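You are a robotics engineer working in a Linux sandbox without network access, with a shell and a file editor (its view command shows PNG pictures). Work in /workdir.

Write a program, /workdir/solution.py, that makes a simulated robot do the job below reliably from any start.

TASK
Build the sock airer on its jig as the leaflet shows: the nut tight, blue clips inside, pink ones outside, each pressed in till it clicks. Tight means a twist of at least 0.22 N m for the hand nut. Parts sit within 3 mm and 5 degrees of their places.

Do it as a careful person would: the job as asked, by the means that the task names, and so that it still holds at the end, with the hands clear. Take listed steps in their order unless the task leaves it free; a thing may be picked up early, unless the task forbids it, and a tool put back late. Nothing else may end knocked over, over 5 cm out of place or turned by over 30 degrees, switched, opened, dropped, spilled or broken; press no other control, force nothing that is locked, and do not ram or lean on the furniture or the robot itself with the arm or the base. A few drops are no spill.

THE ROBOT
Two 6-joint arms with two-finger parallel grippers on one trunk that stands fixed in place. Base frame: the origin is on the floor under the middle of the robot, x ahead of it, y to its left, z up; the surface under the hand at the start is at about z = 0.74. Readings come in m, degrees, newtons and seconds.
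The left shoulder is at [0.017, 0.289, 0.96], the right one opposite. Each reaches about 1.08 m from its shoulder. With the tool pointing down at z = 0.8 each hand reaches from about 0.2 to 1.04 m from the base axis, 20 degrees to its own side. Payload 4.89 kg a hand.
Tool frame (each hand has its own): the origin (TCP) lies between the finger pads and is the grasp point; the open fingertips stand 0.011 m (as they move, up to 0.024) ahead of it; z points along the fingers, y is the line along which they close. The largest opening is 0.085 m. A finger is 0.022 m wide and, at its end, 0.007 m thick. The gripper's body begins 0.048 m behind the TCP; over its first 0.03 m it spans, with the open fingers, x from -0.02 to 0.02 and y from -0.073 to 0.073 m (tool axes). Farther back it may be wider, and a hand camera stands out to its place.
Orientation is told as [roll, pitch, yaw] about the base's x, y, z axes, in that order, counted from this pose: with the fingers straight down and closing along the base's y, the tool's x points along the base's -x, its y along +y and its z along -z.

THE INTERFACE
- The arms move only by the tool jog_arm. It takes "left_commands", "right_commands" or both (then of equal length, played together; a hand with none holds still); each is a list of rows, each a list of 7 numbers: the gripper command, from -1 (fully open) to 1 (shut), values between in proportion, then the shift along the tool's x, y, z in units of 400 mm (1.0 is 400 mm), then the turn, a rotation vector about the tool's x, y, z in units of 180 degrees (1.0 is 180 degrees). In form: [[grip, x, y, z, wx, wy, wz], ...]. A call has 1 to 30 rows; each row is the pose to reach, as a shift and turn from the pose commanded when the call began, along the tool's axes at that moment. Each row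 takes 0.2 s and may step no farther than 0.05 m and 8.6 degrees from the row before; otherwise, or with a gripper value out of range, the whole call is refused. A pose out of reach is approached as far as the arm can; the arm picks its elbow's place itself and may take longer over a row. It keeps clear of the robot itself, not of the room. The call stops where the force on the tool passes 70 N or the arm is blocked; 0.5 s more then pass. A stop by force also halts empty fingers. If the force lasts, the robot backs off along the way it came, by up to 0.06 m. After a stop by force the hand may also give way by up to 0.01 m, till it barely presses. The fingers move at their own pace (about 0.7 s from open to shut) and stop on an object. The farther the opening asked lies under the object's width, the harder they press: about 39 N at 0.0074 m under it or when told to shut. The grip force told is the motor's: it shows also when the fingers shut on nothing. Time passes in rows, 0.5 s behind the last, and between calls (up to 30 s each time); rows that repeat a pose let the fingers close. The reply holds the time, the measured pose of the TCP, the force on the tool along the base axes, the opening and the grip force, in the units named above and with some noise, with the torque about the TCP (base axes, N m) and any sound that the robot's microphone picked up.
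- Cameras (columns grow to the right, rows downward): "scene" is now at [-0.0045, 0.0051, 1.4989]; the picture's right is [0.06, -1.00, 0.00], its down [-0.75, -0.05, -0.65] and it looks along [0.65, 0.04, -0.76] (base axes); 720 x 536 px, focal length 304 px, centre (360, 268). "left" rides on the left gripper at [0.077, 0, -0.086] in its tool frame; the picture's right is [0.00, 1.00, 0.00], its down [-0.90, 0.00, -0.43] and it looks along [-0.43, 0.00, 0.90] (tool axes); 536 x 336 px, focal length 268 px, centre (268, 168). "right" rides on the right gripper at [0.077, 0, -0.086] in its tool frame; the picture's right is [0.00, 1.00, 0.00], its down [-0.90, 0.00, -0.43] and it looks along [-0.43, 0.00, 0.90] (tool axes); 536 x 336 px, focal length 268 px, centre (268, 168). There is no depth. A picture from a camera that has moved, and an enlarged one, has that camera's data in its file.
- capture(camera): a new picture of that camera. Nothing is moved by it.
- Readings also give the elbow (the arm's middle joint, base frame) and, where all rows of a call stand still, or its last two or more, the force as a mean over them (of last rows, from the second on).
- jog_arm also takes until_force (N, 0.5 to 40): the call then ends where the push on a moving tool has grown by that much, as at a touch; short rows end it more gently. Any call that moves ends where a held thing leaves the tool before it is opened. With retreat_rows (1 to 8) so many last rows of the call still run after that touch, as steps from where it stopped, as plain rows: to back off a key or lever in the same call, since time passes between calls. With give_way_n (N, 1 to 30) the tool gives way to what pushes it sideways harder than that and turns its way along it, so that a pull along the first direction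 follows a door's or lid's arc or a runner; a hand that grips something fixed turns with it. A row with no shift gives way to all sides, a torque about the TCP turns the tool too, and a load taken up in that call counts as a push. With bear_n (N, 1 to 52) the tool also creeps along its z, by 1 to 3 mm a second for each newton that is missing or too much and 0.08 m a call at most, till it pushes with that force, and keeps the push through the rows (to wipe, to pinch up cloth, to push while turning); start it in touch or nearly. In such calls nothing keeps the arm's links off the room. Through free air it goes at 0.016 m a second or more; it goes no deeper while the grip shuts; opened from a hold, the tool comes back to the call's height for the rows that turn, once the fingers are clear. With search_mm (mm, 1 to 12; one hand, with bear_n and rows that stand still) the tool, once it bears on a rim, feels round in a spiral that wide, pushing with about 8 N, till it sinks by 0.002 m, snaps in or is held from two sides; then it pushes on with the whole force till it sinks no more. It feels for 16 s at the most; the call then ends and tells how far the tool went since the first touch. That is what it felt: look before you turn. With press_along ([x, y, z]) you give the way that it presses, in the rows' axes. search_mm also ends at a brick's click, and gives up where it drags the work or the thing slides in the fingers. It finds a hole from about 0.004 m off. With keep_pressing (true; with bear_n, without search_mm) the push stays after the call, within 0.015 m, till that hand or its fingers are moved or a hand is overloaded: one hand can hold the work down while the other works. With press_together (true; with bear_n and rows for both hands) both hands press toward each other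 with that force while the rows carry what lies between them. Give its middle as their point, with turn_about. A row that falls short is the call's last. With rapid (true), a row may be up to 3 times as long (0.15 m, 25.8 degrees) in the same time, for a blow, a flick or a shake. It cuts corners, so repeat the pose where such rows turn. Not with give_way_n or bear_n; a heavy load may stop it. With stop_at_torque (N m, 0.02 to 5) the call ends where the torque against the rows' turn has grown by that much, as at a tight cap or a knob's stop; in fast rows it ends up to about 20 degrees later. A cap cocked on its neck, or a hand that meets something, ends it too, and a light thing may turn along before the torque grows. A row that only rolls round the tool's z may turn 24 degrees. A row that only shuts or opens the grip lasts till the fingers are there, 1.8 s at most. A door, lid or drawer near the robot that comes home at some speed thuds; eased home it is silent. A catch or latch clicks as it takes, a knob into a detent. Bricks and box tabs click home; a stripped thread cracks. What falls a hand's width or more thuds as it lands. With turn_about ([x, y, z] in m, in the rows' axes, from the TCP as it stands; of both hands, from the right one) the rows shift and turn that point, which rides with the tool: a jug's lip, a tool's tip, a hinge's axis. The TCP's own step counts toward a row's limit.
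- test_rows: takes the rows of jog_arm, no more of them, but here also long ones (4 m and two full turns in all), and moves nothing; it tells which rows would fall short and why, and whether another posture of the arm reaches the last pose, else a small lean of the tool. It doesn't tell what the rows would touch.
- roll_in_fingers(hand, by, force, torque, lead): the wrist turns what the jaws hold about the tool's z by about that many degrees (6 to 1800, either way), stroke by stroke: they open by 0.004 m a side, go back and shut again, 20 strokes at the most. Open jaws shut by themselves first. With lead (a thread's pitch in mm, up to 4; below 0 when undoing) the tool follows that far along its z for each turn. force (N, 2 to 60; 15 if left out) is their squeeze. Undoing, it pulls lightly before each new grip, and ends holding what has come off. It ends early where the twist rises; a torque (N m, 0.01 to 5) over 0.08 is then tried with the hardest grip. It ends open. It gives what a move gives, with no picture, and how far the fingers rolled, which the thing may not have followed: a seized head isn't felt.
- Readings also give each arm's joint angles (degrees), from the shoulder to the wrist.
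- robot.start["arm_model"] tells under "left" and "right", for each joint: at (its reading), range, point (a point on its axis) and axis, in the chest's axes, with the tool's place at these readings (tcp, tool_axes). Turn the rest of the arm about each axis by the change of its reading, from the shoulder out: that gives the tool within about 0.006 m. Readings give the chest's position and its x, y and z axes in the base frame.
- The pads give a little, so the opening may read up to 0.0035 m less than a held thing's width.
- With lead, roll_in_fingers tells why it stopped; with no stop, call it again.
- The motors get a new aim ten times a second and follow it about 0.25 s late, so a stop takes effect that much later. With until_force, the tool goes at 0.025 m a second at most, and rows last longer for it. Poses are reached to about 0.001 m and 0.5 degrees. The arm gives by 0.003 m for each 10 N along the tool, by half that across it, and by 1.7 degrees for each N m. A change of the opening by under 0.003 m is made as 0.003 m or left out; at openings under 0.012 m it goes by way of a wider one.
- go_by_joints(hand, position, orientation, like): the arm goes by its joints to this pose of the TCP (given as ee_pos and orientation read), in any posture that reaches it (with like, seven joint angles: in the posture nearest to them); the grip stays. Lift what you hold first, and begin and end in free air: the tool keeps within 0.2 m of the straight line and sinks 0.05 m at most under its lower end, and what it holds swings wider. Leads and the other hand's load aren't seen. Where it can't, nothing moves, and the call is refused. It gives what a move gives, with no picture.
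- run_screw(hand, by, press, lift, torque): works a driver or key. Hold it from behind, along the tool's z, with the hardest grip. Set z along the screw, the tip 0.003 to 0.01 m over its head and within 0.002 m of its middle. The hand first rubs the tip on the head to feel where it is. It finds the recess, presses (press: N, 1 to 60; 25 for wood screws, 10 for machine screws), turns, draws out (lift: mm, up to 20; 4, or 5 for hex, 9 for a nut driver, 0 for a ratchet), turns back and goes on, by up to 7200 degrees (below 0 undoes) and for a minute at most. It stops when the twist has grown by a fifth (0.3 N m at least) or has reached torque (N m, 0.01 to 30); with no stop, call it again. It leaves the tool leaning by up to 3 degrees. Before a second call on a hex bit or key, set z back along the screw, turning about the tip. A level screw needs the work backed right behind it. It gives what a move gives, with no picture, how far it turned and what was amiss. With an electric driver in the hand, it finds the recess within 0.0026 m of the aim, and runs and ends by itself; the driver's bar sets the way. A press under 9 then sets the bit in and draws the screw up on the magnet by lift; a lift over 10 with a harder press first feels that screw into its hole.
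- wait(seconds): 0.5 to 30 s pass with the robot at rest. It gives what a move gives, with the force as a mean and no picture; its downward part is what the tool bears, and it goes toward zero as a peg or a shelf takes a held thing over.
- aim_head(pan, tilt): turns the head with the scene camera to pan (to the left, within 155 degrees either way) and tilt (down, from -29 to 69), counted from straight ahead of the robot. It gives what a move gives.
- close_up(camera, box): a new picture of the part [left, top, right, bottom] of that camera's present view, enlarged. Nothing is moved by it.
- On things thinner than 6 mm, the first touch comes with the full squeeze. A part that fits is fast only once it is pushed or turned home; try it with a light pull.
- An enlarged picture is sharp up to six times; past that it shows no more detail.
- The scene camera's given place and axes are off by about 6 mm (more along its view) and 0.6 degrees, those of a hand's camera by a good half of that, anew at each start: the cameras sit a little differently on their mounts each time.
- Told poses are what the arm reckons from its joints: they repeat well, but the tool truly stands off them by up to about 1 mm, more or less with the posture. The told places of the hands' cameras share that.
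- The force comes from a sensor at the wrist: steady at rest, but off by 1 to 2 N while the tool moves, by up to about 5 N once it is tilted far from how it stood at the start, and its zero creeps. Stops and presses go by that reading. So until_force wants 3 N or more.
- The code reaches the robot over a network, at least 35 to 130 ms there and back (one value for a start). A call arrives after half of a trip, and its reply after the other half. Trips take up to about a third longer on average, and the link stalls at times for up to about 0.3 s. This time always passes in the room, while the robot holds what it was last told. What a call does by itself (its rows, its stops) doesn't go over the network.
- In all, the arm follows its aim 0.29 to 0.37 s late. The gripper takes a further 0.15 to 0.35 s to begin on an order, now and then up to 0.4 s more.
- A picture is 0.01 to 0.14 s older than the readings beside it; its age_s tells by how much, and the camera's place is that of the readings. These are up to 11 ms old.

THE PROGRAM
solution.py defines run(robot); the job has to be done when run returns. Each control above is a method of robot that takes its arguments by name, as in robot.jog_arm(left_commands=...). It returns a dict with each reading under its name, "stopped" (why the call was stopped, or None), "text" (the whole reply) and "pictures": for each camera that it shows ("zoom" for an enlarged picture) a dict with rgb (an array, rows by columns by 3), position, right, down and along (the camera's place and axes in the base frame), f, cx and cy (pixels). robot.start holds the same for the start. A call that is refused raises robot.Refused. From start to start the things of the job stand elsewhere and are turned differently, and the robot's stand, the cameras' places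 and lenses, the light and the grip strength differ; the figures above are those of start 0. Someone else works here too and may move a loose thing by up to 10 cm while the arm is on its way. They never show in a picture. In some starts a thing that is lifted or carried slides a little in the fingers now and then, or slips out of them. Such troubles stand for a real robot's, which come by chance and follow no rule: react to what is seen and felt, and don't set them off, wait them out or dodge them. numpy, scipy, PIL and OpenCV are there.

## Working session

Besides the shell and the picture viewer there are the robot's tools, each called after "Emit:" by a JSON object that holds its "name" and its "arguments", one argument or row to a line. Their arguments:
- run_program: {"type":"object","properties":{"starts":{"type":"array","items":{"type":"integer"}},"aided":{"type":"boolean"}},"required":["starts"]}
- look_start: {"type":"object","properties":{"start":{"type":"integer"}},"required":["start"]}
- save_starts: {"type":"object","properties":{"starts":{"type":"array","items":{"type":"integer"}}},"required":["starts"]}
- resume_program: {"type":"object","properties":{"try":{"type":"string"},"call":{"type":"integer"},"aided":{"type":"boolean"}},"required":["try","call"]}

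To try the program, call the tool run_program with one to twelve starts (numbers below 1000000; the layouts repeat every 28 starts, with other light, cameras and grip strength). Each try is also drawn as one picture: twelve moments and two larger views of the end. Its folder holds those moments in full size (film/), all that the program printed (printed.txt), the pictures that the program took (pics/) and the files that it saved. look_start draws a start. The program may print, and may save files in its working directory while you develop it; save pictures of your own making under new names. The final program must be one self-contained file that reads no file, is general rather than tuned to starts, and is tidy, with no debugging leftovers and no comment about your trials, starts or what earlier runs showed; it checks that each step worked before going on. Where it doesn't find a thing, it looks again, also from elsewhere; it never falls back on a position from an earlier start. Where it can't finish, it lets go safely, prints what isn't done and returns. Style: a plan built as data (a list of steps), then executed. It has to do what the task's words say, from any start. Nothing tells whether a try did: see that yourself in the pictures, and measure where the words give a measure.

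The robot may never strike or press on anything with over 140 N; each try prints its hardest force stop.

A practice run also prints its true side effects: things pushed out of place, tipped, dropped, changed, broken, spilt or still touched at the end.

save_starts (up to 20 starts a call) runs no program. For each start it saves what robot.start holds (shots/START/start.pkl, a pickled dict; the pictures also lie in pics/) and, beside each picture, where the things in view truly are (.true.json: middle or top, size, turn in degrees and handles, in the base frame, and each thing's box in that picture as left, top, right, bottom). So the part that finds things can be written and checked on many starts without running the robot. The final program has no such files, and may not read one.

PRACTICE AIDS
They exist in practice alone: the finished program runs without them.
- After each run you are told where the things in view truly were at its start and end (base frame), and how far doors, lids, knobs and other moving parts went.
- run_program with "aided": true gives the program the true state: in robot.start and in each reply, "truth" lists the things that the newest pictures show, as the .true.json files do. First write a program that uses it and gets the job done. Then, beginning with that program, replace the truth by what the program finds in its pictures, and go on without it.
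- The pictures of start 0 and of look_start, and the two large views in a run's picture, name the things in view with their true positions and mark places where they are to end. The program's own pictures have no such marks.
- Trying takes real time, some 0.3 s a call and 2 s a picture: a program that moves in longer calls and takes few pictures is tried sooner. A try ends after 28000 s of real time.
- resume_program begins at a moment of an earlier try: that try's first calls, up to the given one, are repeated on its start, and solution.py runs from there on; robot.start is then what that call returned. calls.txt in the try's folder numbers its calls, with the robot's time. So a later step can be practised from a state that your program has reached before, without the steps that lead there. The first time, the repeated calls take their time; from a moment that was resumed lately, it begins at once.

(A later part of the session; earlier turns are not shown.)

```bash
cd /workdir && cat src/60_handling.py
```

```text
# ---------------------------------------------------------------- choosing grasps

SLACK = 12 * MM  # how much wider than a part the fingers open
AJAR = 4 * MM    # how far shut fingertips part to let go of what they have dragged
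RISE = 34 * MM   # how far over a part or a seat the hand stops to look
STEEPEST = 72    # how far the tool may lean from straight down
DETOUR = 35      # the cost of laying a part down on the way; a degree of lean costs 1
BOARD_SHIFT = 30 * MM  # well under the 5 cm by which a thing may end out of place

# How to take a part, by which way out and, once chosen, where to. It is final if the part is built in from it.
Grasp = namedtuple("Grasp", "cost part hand tool way hold width final goal for_other", defaults=[None, False])


def cost_of(grasp):
    return grasp.cost if grasp else np.inf


def holds_on(shape, T, final):
    """Ways to hold a part that lies at T: their cost, its width and the tool's pose in the part's axes.

    To be built in, a part is held from above, across its y and not by an end.
    """
    sides = [side for side in SIDES_UP[:1 if final else None] if tilt_of(T @ side) < 50]
    for side, yaw in itertools.product(sides, range(0, 360, min(shape.symmetry, 180 if final else 90))):
        axes = side @ turn("z", yaw)
        length, width, height = shape.handle[np.abs(axes[:3, :3]).argmax(0)]
        floor = shift(z=-shape.handle[2] / 2) @ axes @ shift(z=max(2 * MM - height / 2, height / 2 - 21 * MM))
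        grips = [x for x in shape.grips if width < 0.04 and abs(x) < (length / 4 if final else length / 2 + 3 * MM)]
        for (rank, x), lean in itertools.product(enumerate(grips), span(shape.lean if final else STEEPEST, 6)):
            over = 6 * np.cos(np.radians(lean)) + 11 * abs(np.sin(np.radians(lean)))
            G = floor @ shift(x, 0, over * MM) @ turn("y", lean) @ DOWNWARD @ shift(z=6 * MM - FINGERTIP)
            across, wide, deep = apply(inv(G), shape.points).T
            extra = (2 * wide[(np.abs(across) < 11 * MM) & (deep < FINGERTIP)] - width).max(initial=0)
            key_unseen, grazing = shape.key[0] * G[0, 0] < 0, max(0, -lean - 18)
            cost = 3 * rank + 5 * extra / MM + final * (15 * key_unseen + 3 * grazing)
            yield cost, width + extra, G @ shift(z=drawn_back(width + extra) - drawn_back(width))


def high_holds(T):
    """More ways to hold an upright nut, for where the jig is in the hand's way: high on its knob, from any side."""
    for (cost, width, G), yaw, lift in itertools.product(holds_on(NUT, T, False), (0, 10, 20), (0, 4, 8)):
        yield cost + 3 * lift, width, raised(turn("z", yaw) @ G, lift * MM)


def strain(hand, T):
    """What a tool's pose costs in lean and stretch; it is infinite where the hand cannot work."""
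    lean = 180 - tilt_of(T)
    if lean > STEEPEST + 2 or not hand.reaches(T, 0.006) or not hand.reaches(raised(T, RISE), 0.004):
        return np.inf
    return lean / 2 + max(0, lean - 45) + 150 * max(0, 0.06 - hand.spare_reach(T))


def squeeze(bench, hand, T, opening, solids, way=UP):
    """What the narrowness of a way out from a tool's pose costs; it is infinite where the hand does not pass."""
    body = hand.body(T, opening)
    gap = bench.gap(np.vstack([body + (*way * back, 0) for back in np.arange(4 * MM, 0.1, 0.012)]), solids)
    return 10 * max(0, 5 - gap / MM) if gap > 1.5 * MM else np.inf


def run_up(hand, T, way):
    """Where the tool begins its way in to a pose: a slanting way is begun farther out, if the hand reaches there."""
    backs = (0.09, 0.06) if way[2] < 0.99 else ()
    return moved(T, way * next((back for back in backs if hand.reaches(moved(T, way * back), 0.004)), RISE))


def way_out(bench, hand, T, opening, solids):
    """The way by which the fingers come and go, and its cost: upward along the pads if free, else backward."""
    for extra, way in ((0, unit(UP - T[:3, 1] * T[2, 1])), (15, -T[:3, 2])):
        cost, start = extra + squeeze(bench, hand, T, opening, solids, way), run_up(hand, T, way)
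        if cost < np.inf and hand.reaches(start) and squeeze(bench, hand, start, opening, solids) < np.inf:
            return way, cost
    return UP, np.inf


def grasps(bench, part, T, final, held=None):
    """All ways in which a hand could take the part if it lay at T, or if the other held it there in that grasp."""
    solids = bench.solids([part]) + (held.hand.solids(T @ inv(held.hold), held.width) if held else [])
    hands = [bench.other(held.hand)] if held else bench.hands

    def possible(ways_to_hold):
        for (cost, width, G), hand in itertools.product(ways_to_hold, hands):
            cost += strain(hand, T @ G)
            way, narrow = way_out(bench, hand, T @ G, width + SLACK, solids) if cost < np.inf else (UP, cost)
            if narrow < np.inf:
                cost += narrow + 10 * apart(hand.pose, T)[0] + 50 * bench.missed(T @ G)
                yield Grasp(cost, part, hand, T @ G, way, inv(G), width, final)

    found = list(possible(holds_on(part.shape, T, final)))
    return found if found or final or part.shape is not NUT or tilt_of(T) > 50 else list(possible(high_holds(T)))


def best_grasp(bench, candidates, goal):
    """Of grasps on one part, the best for putting it at the goal, or None."""
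    if not candidates:
        return None
    best, part = None, candidates[0].part
    solids, ends = bench.solids([part]), spread(goal, yaws=range(0, 360, part.shape.symmetry))
    for grasp, end in itertools.product(sorted(candidates, key=cost_of), ends):
        if grasp.cost >= cost_of(best):
            break
        hand, T = grasp.hand, end @ inv(grasp.hold)
        cost = grasp.cost + strain(hand, T)
        if cost < cost_of(best):
            cost += 0.01 * abs(hand.roll(grasp.tool) - hand.roll(T))
        if cost < cost_of(best):
            cost += squeeze(bench, hand, T, grasp.width + SLACK, solids)
            best = min(best, grasp._replace(cost=cost, goal=end), key=cost_of)
    return best


def first_grasp(bench, candidates, groups):
    """The best grasp for the first of these groups of places in which any can be served, or None."""
    bests = (min((best_grasp(bench, candidates, T) for T in group), key=cost_of, default=None) for group in groups)
    return next(filter(None, bests), None)


def on_ground(bench, T, beyond=0.0):
    """Whether a pose is among the places where things were seen to lie, or no farther beyond them than this."""
    return cv2.pointPolygonTest(bench.ground, T[:2, 3], True) > -beyond


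def remoteness(place):
    """How far a place is from where both hands work best."""
    return np.hypot(place[0] - 0.5, place[1])


def table_places(bench, part, sides):
    """For each of these sides up, a dozen new poses at which the part can rest on the table, clear of all else."""
    solids = bench.solids([part]) + JIG.solids_at(bench.jig.pose, 0.045)
    spots = sorted(itertools.product(np.arange(0.4, 0.9, 0.04), span(0.6, 0.04)), key=remoteness)
    for side in sides:
        rest = shift(z=bench.table - apply(side, part.shape.edges[:, :3])[:, 2].min()) @ side
        poses = (shift(*spot) @ turn("z", yaw) @ rest for spot in spots for yaw in range(0, 360, 90))
        new = (T for T in poses if on_ground(bench, T) and np.greater(apart(T, part.pose), (0.1, 45)).any())
        yield from itertools.islice((T for T in new if clearance(balls_at(T, part.shape.balls), solids) > 0.02), 12)


def rest_places(bench, part):
    return [table_places(bench, part, sides) for sides in part.shape.rests]


def ready_places(bench, part):
    """Poses at which the part can wait the right way up: on the table or, for a clip, in the board."""
    if part.shape is not CLIP:
        return table_places(bench, part, SIDES_UP[:1])
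    return [T for board in bench.loose(BOARD, "wood") for T in board.pose @ BOARD_SEATS
            if clearance(balls_at(T, CLIP.balls), bench.solids([part, board])) > 0.005]


def offered(bench, grasp):
    """The grasp with a goal at which it holds a clip upright by its legs, in the air before the other hand, or None."""
    hand = grasp.hand
    place = np.array((0.5, -0.15 * np.sign(hand.shoulder[1]), bench.table + 0.27))
    goal = pose(place) @ turn("z", bearing(place - hand.shoulder) - bearing(grasp.hold[2, :3]))
    T = goal @ inv(grasp.hold)
    by_legs = apply(T, (0, 0, FINGERTIP))[2] < place[2] - 0.035
    if by_legs and -0.35 < T[2, 2] < 0.15 and hand.reaches(T, 0.006):
        return grasp._replace(goal=goal, for_other=True)
    return None


def stops_for(bench, part, firsts):
    """Those of the grasps that bring the part to a stop the right way up, with their goals."""
    upright = firsts
    if part.shape is CLIP:
        upright = [grasp for grasp in firsts if grasp.hold[2, 2] < -0.8 and abs(grasp.hold[1, 1]) >= 0.9 * part.fallen]
    if upright:
        yield from (best_grasp(bench, upright, place) for place in ready_places(bench, part))
    if part.shape is CLIP:
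        yield from (offered(bench, grasp) for grasp in firsts)


def choose_grasp(bench, parts, goal):
    """The first grasp on the cheapest way of one of these parts to the goal, or None.

    The way is direct, or has a stop the right way up; a fallen part may need a rest on another side before that.
    """
    best = None
    for part in parts:
        if cost_of(best) > 15:
            best = min(best, best_grasp(bench, grasps(bench, part, part.pose, True), goal), key=cost_of)
    for part in parts:
        firsts = grasps(bench, part, part.pose, False) if cost_of(best) > DETOUR + 25 else []
        for first in sorted(stops_for(bench, part, firsts), key=cost_of):
            if cost_of(first) + DETOUR < cost_of(best):
                second = best_grasp(bench, grasps(bench, part, first.goal, True, first.for_other and first), goal)
                best = min(best, first._replace(cost=first.cost + DETOUR + cost_of(second)), key=cost_of)
        if part.fallen and not best:
            best = first_grasp(bench, firsts, rest_places(bench, part))
    return best


# ---------------------------------------------------------------- handling

def holds(hand):
    return hand.width > 0.006


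def confirm(bench, hand, part):
    """Measures the part under the hand anew; returns whether it lies about as it was thought to."""
    view = hand.snap(part.points).behind(bench.solids([part]))
    T, seen = locate(view, part.shape, part.colour, part.pose)
    distance, angle = apart(T, part.pose)
    if seen < 0.45 or distance > 0.006 or angle > 12:
        bench.forget(part)
        return False
    part.pose = ribbed_face([view], T) if part.shape is ARM else T
    upturned = apart(part.pose, T)[1] > 90
    part.fallen = part.fallen or upturned
    return not upturned


def release(hand, way=UP * RISE):
    """Lets go of the part where it is and draws the fingers clear of it."""
    hand.load.pose = hand.load_pose
    hand.grip(hand.width + SLACK)
    hand.load = None
    hand.move(moved(hand.pose, way), 0.008)


def come_near(bench, hand, T, way):
    """Brings the tool near to a pose, down this way out; a pose that it cannot get to is noted as missed."""
    bench.misses.append(T)
    bench.go(hand, run_up(hand, T, way))
    if apart(hand.pose, T)[0] > RISE + 0.012:
        hand.move(moved(T, way * RISE), 0.01)
    bench.misses.pop()


def pick(bench, grasp):
    """Takes a part as chosen, unless a last look shows that it has been moved."""
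    part, hand, way, bench.grasp = grasp.part, grasp.hand, grasp.way, grasp
    hand.grip(grasp.width + SLACK)
    come_near(bench, hand, grasp.tool, way)
    if not confirm(bench, hand, part):
        return
    tool, other = part.pose @ inv(grasp.hold), bench.other(hand)
    hand.settle(moved(tool, way * RISE), (0, 0, FINGERTIP))
    if hand.feel(-way * RISE, 5, 3 * MM):
        hand.move(moved(hand.pose, way * MM))
    leeway = 3.5 * MM if grasp.final else 6 * MM
    if (hand.pose - tool)[:3, 3] @ way < leeway:
        hand.grip(0)
    if not holds(hand) or hand.width > grasp.width + leeway:
        hand.grip(grasp.width + SLACK)
        hand.move(moved(hand.pose, way * RISE), 0.008)
        bench.forget(part)
        bench.misses.append(tool)
        raise Trouble(f"the fingers did not get the {part}")
    offset = apply(inv(hand.pose), part.pose[:3, 3]) - grasp.hold[:3, 3]
    hand.load, hand.hold = part, moved(grasp.hold, offset * (1, 0, 1))
    if other.load:
        release(other, -other.pose[:3, 2] * 0.06)
    elif hand.feel(way * 0.016, 15, 5 * MM):
        raise Trouble(f"the {part} did not come up")


def fit_load(hand, view, play, pivot=(0, 0, FINGERTIP - 0.008), pitches=(0,), across=(0,), down=(0,)):
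    """The best fit of a held part that may have turned about a point of the tool, and slid by so many mm."""
    if not holds(hand):
        raise Trouble(f"the {hand.load} is no longer in the fingers")
    shape, hinge = hand.load.shape, hand.pose @ pose(pivot)
    colour = None if shape is CLIP else hand.load.colour
    turned = spread(hinge, pitches=pitches) @ inv(hinge) @ hand.load_pose
    steps = [pose((x * unit(hinge[:3, 0] * (1, 1, 0)) - z * UP) * MM) for x in across for z in down]
    guess = view.best_of(shape, colour, np.concatenate([step @ turned for step in steps]), 0.6 * MM)
    return fit([view], shape, colour, guess, play, 1.8 * MM)


def measure_hold(hand, view):
    """Measures how the part lies in the fingers: as it was thought to, a little slid, or far off."""
    play, enough = play_on(hand.hold[1, :3], 3, 2, 0.4), 0.6 if hand.load.shape is CLIP else 0.7
    T, seen = fit_load(hand, view, play)
    others = [fit_load(hand, view, play, down=np.arange(0, 16, 0.5))]
    if seen < max(enough + 0.1, others[0][1] - 0.12):
        others += [fit_load(hand, view, play + 1, pitches=pitch + span(8, 2), across=span(16, 1), down=span(10, 1))
                   for pitch in span(32, 16)]
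    if best_seen(others)[1] > seen + 0.12:
        T, seen = best_seen(others)
    if seen < enough:
        raise Trouble(f"the {hand.load} is not made out in the fingers")
    hand.hold = inv(hand.pose) @ T


def clip_unmoved(hand, view):
    """Whether the clip looks as if it had not slid in the fingers."""
    T, seen = fit_load(hand, view, (0.15, 0.5, 0.3, 0.3, 0.12, 0.1))
    distance, hand.hold = apart(T, hand.load_pose)[0], inv(hand.pose) @ T
    return seen > 0.8 and distance < 1.25 * MM


def gauge_clip(bench, hand, goal):
    """Measures how a clip lies in the fingers while it is held as for the goal.

    Seen nearly end on, a shift down looks like one to the side, so its stud is first touched to the jig's ring.
    """
    ring = apply(bench.jig.pose, np.c_[polygon(0.11, 12)[1::2], np.zeros(6)])
    overs = [moved(goal, spot + UP * RISE - apply(goal, CLIP.key)) @ inv(hand.hold) for spot in ring]
    bench.go(hand, min(overs, key=lambda T: strain(hand, raised(T, -RISE)) + 100 * apart(T, hand.pose)[0]
                       + squeeze(bench, hand, raised(T, -RISE), hand.width, bench.solids())))
    touched = hand.feel(-UP * (RISE + 0.016), 4, 1 * MM)
    hand.hold = inv(hand.pose) @ raised(hand.load_pose, ring[0, 2] - apply(hand.load_pose, CLIP.key)[2])
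    hand.move(raised(hand.pose, RISE), 0.008)
    view, stud = hand.snap(apply(hand.load_pose, CLIP.points), 0.014), apply(hand.hold, CLIP.key)
    play = play_on(hand.hold[1, :3], 3, 2, 0.4) * (1, 1, 0.03, 1, 1, 1)
    T, seen = best_seen(fit_load(hand, view, play, stud, pitch + span(4, 1), span(24, 0.5))
                        for pitch in sorted(span(24, 8), key=abs))
    if not touched or seen < 0.7:
        raise Trouble(f"the {hand.load} is not made out in the fingers")
    hand.hold = inv(hand.pose) @ T


def past_load(bench, hand, view, T, base):
    """The view with the hand's load, at the tool's pose T, and all that stands on the base in its way."""
    beneath = [base, bench.jig, *bench.loose(BOARD, "wood")]
    return view.behind(bench.solids(beneath, 1.5 * MM) + hand.load.shape.solids_at(T @ hand.hold, 1.5 * MM))


def lookout(bench, hand, base, over, marks):
    """The free pose nearest to the one over a seat from which the camera sees a good share of these marks."""
    axes = unit(over[:3, :2].T * (1, 1, 0))
    steps = sorted(itertools.product(np.arange(-0.08, 0.03, 0.02), span(0.04, 0.02)), key=np.linalg.norm)
    poses = [moved(over, step @ axes) for step in steps]
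    poses = [T for T in poses if hand.reaches(T) and bench.room(hand, [T]) > 0.006]
    shown = [past_load(bench, hand, hand.outlook(T), T, base).shows(marks).sum() for T in poses]
    return next((T for T, count in zip(poses, shown) if count >= 0.6 * max(shown)), over)


def line_up(bench, hand, base, seat, height, in_doubt):
    """Looks at the held part and at its seat on the base, and brings it to this height over the seat."""
    part, over = hand.load, raised(base.pose @ seat @ inv(hand.hold), RISE)
    rims = apply(base.pose, base.shape.edges[base.shape.edges[:, 8] > 0.5, :3])
    distances = np.linalg.norm(rims - apply(base.pose @ seat, part.shape.key), axis=1)
    marks = rims[distances < (0.03 if base.shape is ARM else 0.08)]
    outlook = lookout(bench, hand, base, over, marks)
    bench.go(hand, outlook)
    view = hand.snap(np.vstack([marks, apply(hand.load_pose, part.shape.points)]), 0.006)
    to_gauge = part.shape is CLIP and (in_doubt or not clip_unmoved(hand, view))
    if part.shape is not CLIP:
        measure_hold(hand, view)
    view, guess = past_load(bench, hand, view, hand.pose, base), base.pose
    if base.shape is ARM:
        guess = view.best_of(ARM, base.colour, [bench.swung(guess, angle) for angle in span(4, 0.25)], 0.5 * MM)
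    T, seen = fit([view], base.shape, base.colour, guess, KNOWN)
    if seen > 0.5:
        base.pose = T
    if to_gauge:
        gauge_clip(bench, hand, base.pose @ seat)
    seated = base.pose @ seat @ inv(hand.hold)
    if apart(hand.pose, raised(seated, RISE))[0] > 0.012:
        bench.go(hand, raised(seated, RISE))
    hand.settle(raised(seated, height), apply(hand.hold, part.shape.key))


def engage(bench, hand, base, seat, brink, drop):
    """Lowers the held part toward its seat until it is at least drop below the brink.

    Where it stops on the brink, it is aimed anew and tried at more and more places round the aim.
    """
    asides = np.vstack([(0, 0)] + [polygon(0.7 * MM * ring, 6 * ring) for ring in (1, 2, 3)])
    for count in (1, 7, len(asides)):
        line_up(bench, hand, base, seat, brink + 5 * MM, in_doubt=hand.load.fallen or count > 1)
        seated, highs = base.pose @ seat @ inv(hand.hold), []
        for aside in asides[:count]:
            if highs:
                hand.settle(shift(*aside, max(highs) + 3 * MM) @ seated, apply(hand.hold, hand.load.shape.key))
            if not hand.feel(-UP * (brink + 0.016), 4, 0.8 * MM) or not holds(hand):
                raise Trouble(f"the {hand.load} does not meet its seat")
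            highs.append(hand.load_pose[2, 3] - (base.pose @ seat)[2, 3])
            if highs[-1] < np.clip(np.median(highs), brink, brink + drop) - drop:
                return
            hand.move(raised(hand.pose, max(brink - highs[-1], 0) + 5 * MM), 0.008)
        hand.move(raised(seated, RISE), 0.008)
    raise Trouble(f"the {hand.load} stops {highs[0] / MM:.0f} mm over its seat")


def set_down(bench, hand, goal):
    """Puts the held part on the table, or a clip into the board."""
    part = hand.load
    part.fallen = tilt_of(goal) > 1
    if part.shape is CLIP and not part.fallen:
        engage(bench, hand, Part(SOCKET, "wood", raised(goal, -CLIP_HEIGHT)), shift(z=CLIP_HEIGHT), CLIP_STUD, 5 * MM)
    else:
        bench.go(hand, raised(goal @ inv(hand.hold), RISE))
        measure_hold(hand, hand.snap(apply(hand.load_pose, part.shape.points)))
        hand.settle(raised(goal @ inv(hand.hold), 0.008))
        hand.feel(-UP * 0.016, 4, 1 * MM)
    release(hand)
    part.pose = goal
    confirm(bench, hand, part)


def put_aside(bench, hand):
    """Frees the hand: neatly if that can be done, else by lowering the part, as it hangs, to the bare table."""
    part = hand.load
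    held = [bench.grasp._replace(hand=hand, tool=hand.pose, hold=hand.hold, width=hand.width)]
    neat = first_grasp(bench, held, [ready_places(bench, part), *rest_places(bench, part)])
    if neat:
        with contextlib.suppress(Trouble):
            set_down(bench, hand, neat.goal)
    if hand.load and holds(hand):
        sides = (pose(axes=(T @ hand.hold)[:3, :3]) for T in (hand.pose, DOWNWARD))
        places = ([raised(T, RISE) for T in table_places(bench, part, [side])] for side in sides)
        rough = first_grasp(bench, held, places)
        if rough:
            with contextlib.suppress(NoWay):
                bench.go(hand, rough.goal @ inv(rough.hold))
        hand.feel(-UP * (hand.pose[2, 3] - bench.table), 4)
        release(hand)
        bench.forget(part)


def hand_over(bench, held, goal):
    """Holds a clip up by its legs and takes it by its head with the other hand; returns that hand's grasp."""
    giver, part = held.hand, held.part
    bench.go(giver, held.goal @ inv(held.hold))
    measure_hold(giver, giver.snap(apply(giver.load_pose, part.shape.points)))
    part.pose = giver.load_pose
    grasp = best_grasp(bench, grasps(bench, part, part.pose, True, held._replace(hold=giver.hold)), goal)
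    if grasp:
        pick(bench, grasp)
    if giver.load:
        raise Trouble(f"the {part} did not pass from hand to hand")
    return grasp


# ---------------------------------------------------------------- getting at awkward parts

# The tool's heading, lean and roll for dragging a thing by its top, and a finer choice for under the jig's rim.
POSTURES = list(itertools.product(range(0, 360, 30), span(STEEPEST, 9), [0]))
RAKING_POSTURES = list(itertools.product(range(0, 360, 10), range(STEEPEST, 20, -8), range(0, 360, 30)))


def fingertip_on(point, axes):
    """The pose with these axes at which the shut fingers' lowest point is at this point, and that lowest point."""
    lowest = (*np.clip(-7 * axes[2, :2], -1, 1) * (10 * MM, 6 * MM), FINGERTIP)
    return pose(point - axes[:3, :3] @ lowest, axes[:3, :3]), lowest


def touches_at(bench, points, solids, postures=POSTURES):
    """The ways to bring the fingertips to one of the points: their cost, the hand, the tool's pose and its way out."""
    for point, hand, posture in itertools.product(points, bench.hands, postures):
        T, _ = fingertip_on(point, turn("ZYZ", posture) @ DOWNWARD)
        cost = strain(hand, T) + 300 * np.linalg.norm(point - points.mean(0))
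        if cost < np.inf and bench.gap(hand.body(T, 0), solids) > -2.5 * MM:
            way, narrow = way_out(bench, hand, T, 0, solids)
            if narrow < np.inf:
                yield cost + narrow + 50 * bench.missed(T), hand, T, way


def drag(bench, touches, step, solids, press=3 * MM):
    """Sets the fingertips down, presses so deep and moves them by this step; returns whether a touch had room."""
    steps = [pose(step * k) for k in np.linspace(0, 1, 12)]
    for _, hand, T, way in sorted(touches, key=lambda touch: touch[0])[:40]:
        if (hand.reaches(moved(T, step + way * (RISE + 0.01)))
                and all(strain(hand, P) + squeeze(bench, hand, P, 0, solids, way) < np.inf for P in steps @ T)):
            bench.misses.append(T)
            hand.grip(0)
            come_near(bench, hand, T, way)
            if hand.feel(-way * RISE, 4, 1 * MM) or hand.feel(-UP * 0.011, 4, 1 * MM):
                hand.play(steps @ raised(hand.pose, -press), until_force=20)
            hand.grip(AJAR)
            hand.play([moved(hand.pose, way * 8 * MM)] * 3)
            hand.move(moved(hand.pose, way * RISE), 0.008)
            return True
    return False


def rake_out(bench, part):
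    """Rakes one end of a clip out from under the jig's rim; returns whether it is such a clip and there was a way."""
    outward = part.points.mean(0) - bench.jig.pose[:3, 3]
    if part.shape is not CLIP or outward[2] > -0.05 or np.hypot(*outward[:2]) > 0.16 or bench.missed(part.pose) > 1:
        return False
    outward, across = unit(outward * (1, 1, 0)), unit(np.cross(UP, part.pose[:3, 2]))
    across *= np.copysign(1, across @ outward)
    ends = np.array([(*apply(part.pose, -UP * z * MM)[:2], bench.table + 2 * MM) for z in (4, 54, 59)])
    behind = np.vstack([ends - across * gap * MM for gap in (12, 16)])
    touches = list(touches_at(bench, behind, bench.solids(), RAKING_POSTURES))
    for length, angle in itertools.product((0.055, 0.04, 0.025), sorted(span(60, 20), key=abs)):
        step = apply(turn("z", angle), across * length)
        if unit(step) @ outward > 0.4 and drag(bench, touches, step, bench.solids([part]), press=0):
            bench.misses.append(part.pose)
            part.pose = moved(part.pose, step / 4)
            bench.forget(part)
            return True
    return False


def awkwardness(bench, part, T):
    """How hard a part would be to take if it lay at T; where no hand can, it counts how far in under the jig it is."""
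    cost = min(map(cost_of, grasps(bench, part, T, False)), default=np.inf)
    inward = max(0, 0.2 - np.linalg.norm((apply(T, part.shape.points).mean(0) - bench.jig.pose[:3, 3])[:2]))
    return np.clip(cost, 40, 200 + inward / MM) + 200 * remoteness(T[:3, 3])


def drag_free(bench, part):
    """Drags a lying part to a less awkward place; returns whether there was a way to.

    Under a leaning tool a clip rolls over unless it is dragged lengthwise.
    """
    solids, balls = bench.solids([part]), balls_at(part.pose, part.shape.balls)
    firm = balls_at(part.pose, CLIP_WAIST) if part.shape is CLIP else balls[balls[:, 3] > 5 * MM]
    tops = firm[:, :3] + UP * firm[:, 3:]
    tops = tops[~hidden(tops + UP * 4 * MM, tops[0] + UP, part.shape.solids_at(part.pose))]
    touches, options = list(touches_at(bench, tops, solids)), []
    rolls = part.shape is CLIP and all(tilt_of(T) < 160 for _, _, T, _ in touches)
    limit = awkwardness(bench, part, part.pose) if rolls else np.inf
    for length, angle in itertools.product((0.025, 0.045, 0.07, 0.1) if touches else (), range(0, 360, 30)):
        step = turn("z", bearing(balls[-1] - balls[0]) + angle)[:3, 0] * length
        goal = moved(part.pose, step)
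        room = clearance(np.vstack([balls_at(pose(step * k), balls) for k in np.linspace(0, 1, 12)[1:]]), solids)
        if (room >= min(2.5 * MM, clearance(balls, solids) - 3 * MM)
                and on_ground(bench, goal, 0.04 if part.shape is ARM else 0.3)):
            effort = 400 * length + 40 * bench.missed(goal) + 400 * rolls * np.sin(np.radians(angle)) ** 2
            options.append((awkwardness(bench, part, goal) + effort, step, goal))
    for cost, step, goal in sorted(options, key=lambda option: option[0]):
        if cost < limit and drag(bench, touches, step, solids):
            part.pose = goal
            bench.forget(part)
            bench.misses.append(goal)
            return True
    return False


def drag_board(bench, clip):
    """Drags the board a little from the jig, once only, if this clip stands close to it; returns whether it did."""
    away, boards = (clip.pose - bench.jig.pose)[:3, 3] * (1, 1, 0), bench.loose(BOARD, "wood")
    if bench.board_dragged or np.linalg.norm(away) > 0.18 or not boards:
        return False
    riders, step = boards + standing_clips(bench), unit(away) * BOARD_SHIFT
    touches = touches_at(bench, apply(boards[0].pose, BOARD_GAPS), bench.solids(boards))
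    if drag(bench, touches, step, bench.solids(riders)):
        bench.board_dragged = True
        for part in riders:
            part.pose = moved(part.pose, step)
    return bench.board_dragged


# ---------------------------------------------------------------- the steps

NUT_SEAT = shift(z=ARM_HEIGHT + NUT_HEIGHT)
NUT_TORQUE = 0.3  # N m, a safe margin over the 0.22 that is asked for


def fetch(bench, shape, colour, goal):
    """Takes a loose part, a fallen one first, to be put at the goal; returns the hand and the goal's turn."""
    for _ in range(8):
        search(bench, shape, colour, anyhow=True)
        parts = sorted(bench.loose(shape, colour), key=lambda part: apart(part.pose, goal)[0])
        if not parts:
            raise Trouble(f"a {colour} {shape.name} is not to be found")
        fallen = [part for part in parts if part.fallen]
        on_jig = [part for part in fallen if part.points[:, 2].mean() > bench.jig.pose[2, 3]]
        standing = [part for part in parts if part in standing_clips(bench)]
        grasp = choose_grasp(bench, fallen, goal)
        if not grasp and any(drag_free(bench, part) for part in on_jig):
            continue
        if not grasp:
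            grasp = choose_grasp(bench, [part for part in parts if not part.fallen], goal)
            if cost_of(grasp) > 2 * DETOUR and any(drag_board(bench, clip) for clip in standing):
                continue
        if not grasp:
            if any(drag_free(bench, part) or rake_out(bench, part) for part in parts if part not in standing):
                continue
            break
        pick(bench, grasp)
        if grasp.hand.load and grasp.for_other:
            grasp = hand_over(bench, grasp, goal)
        if grasp.hand.load and grasp.final:
            return grasp.hand, inv(goal) @ grasp.goal
        if grasp.hand.load:
            set_down(bench, grasp.hand, grasp.goal)
    raise Trouble(f"no hand can take the {colour} {shape.name} to its place")
```

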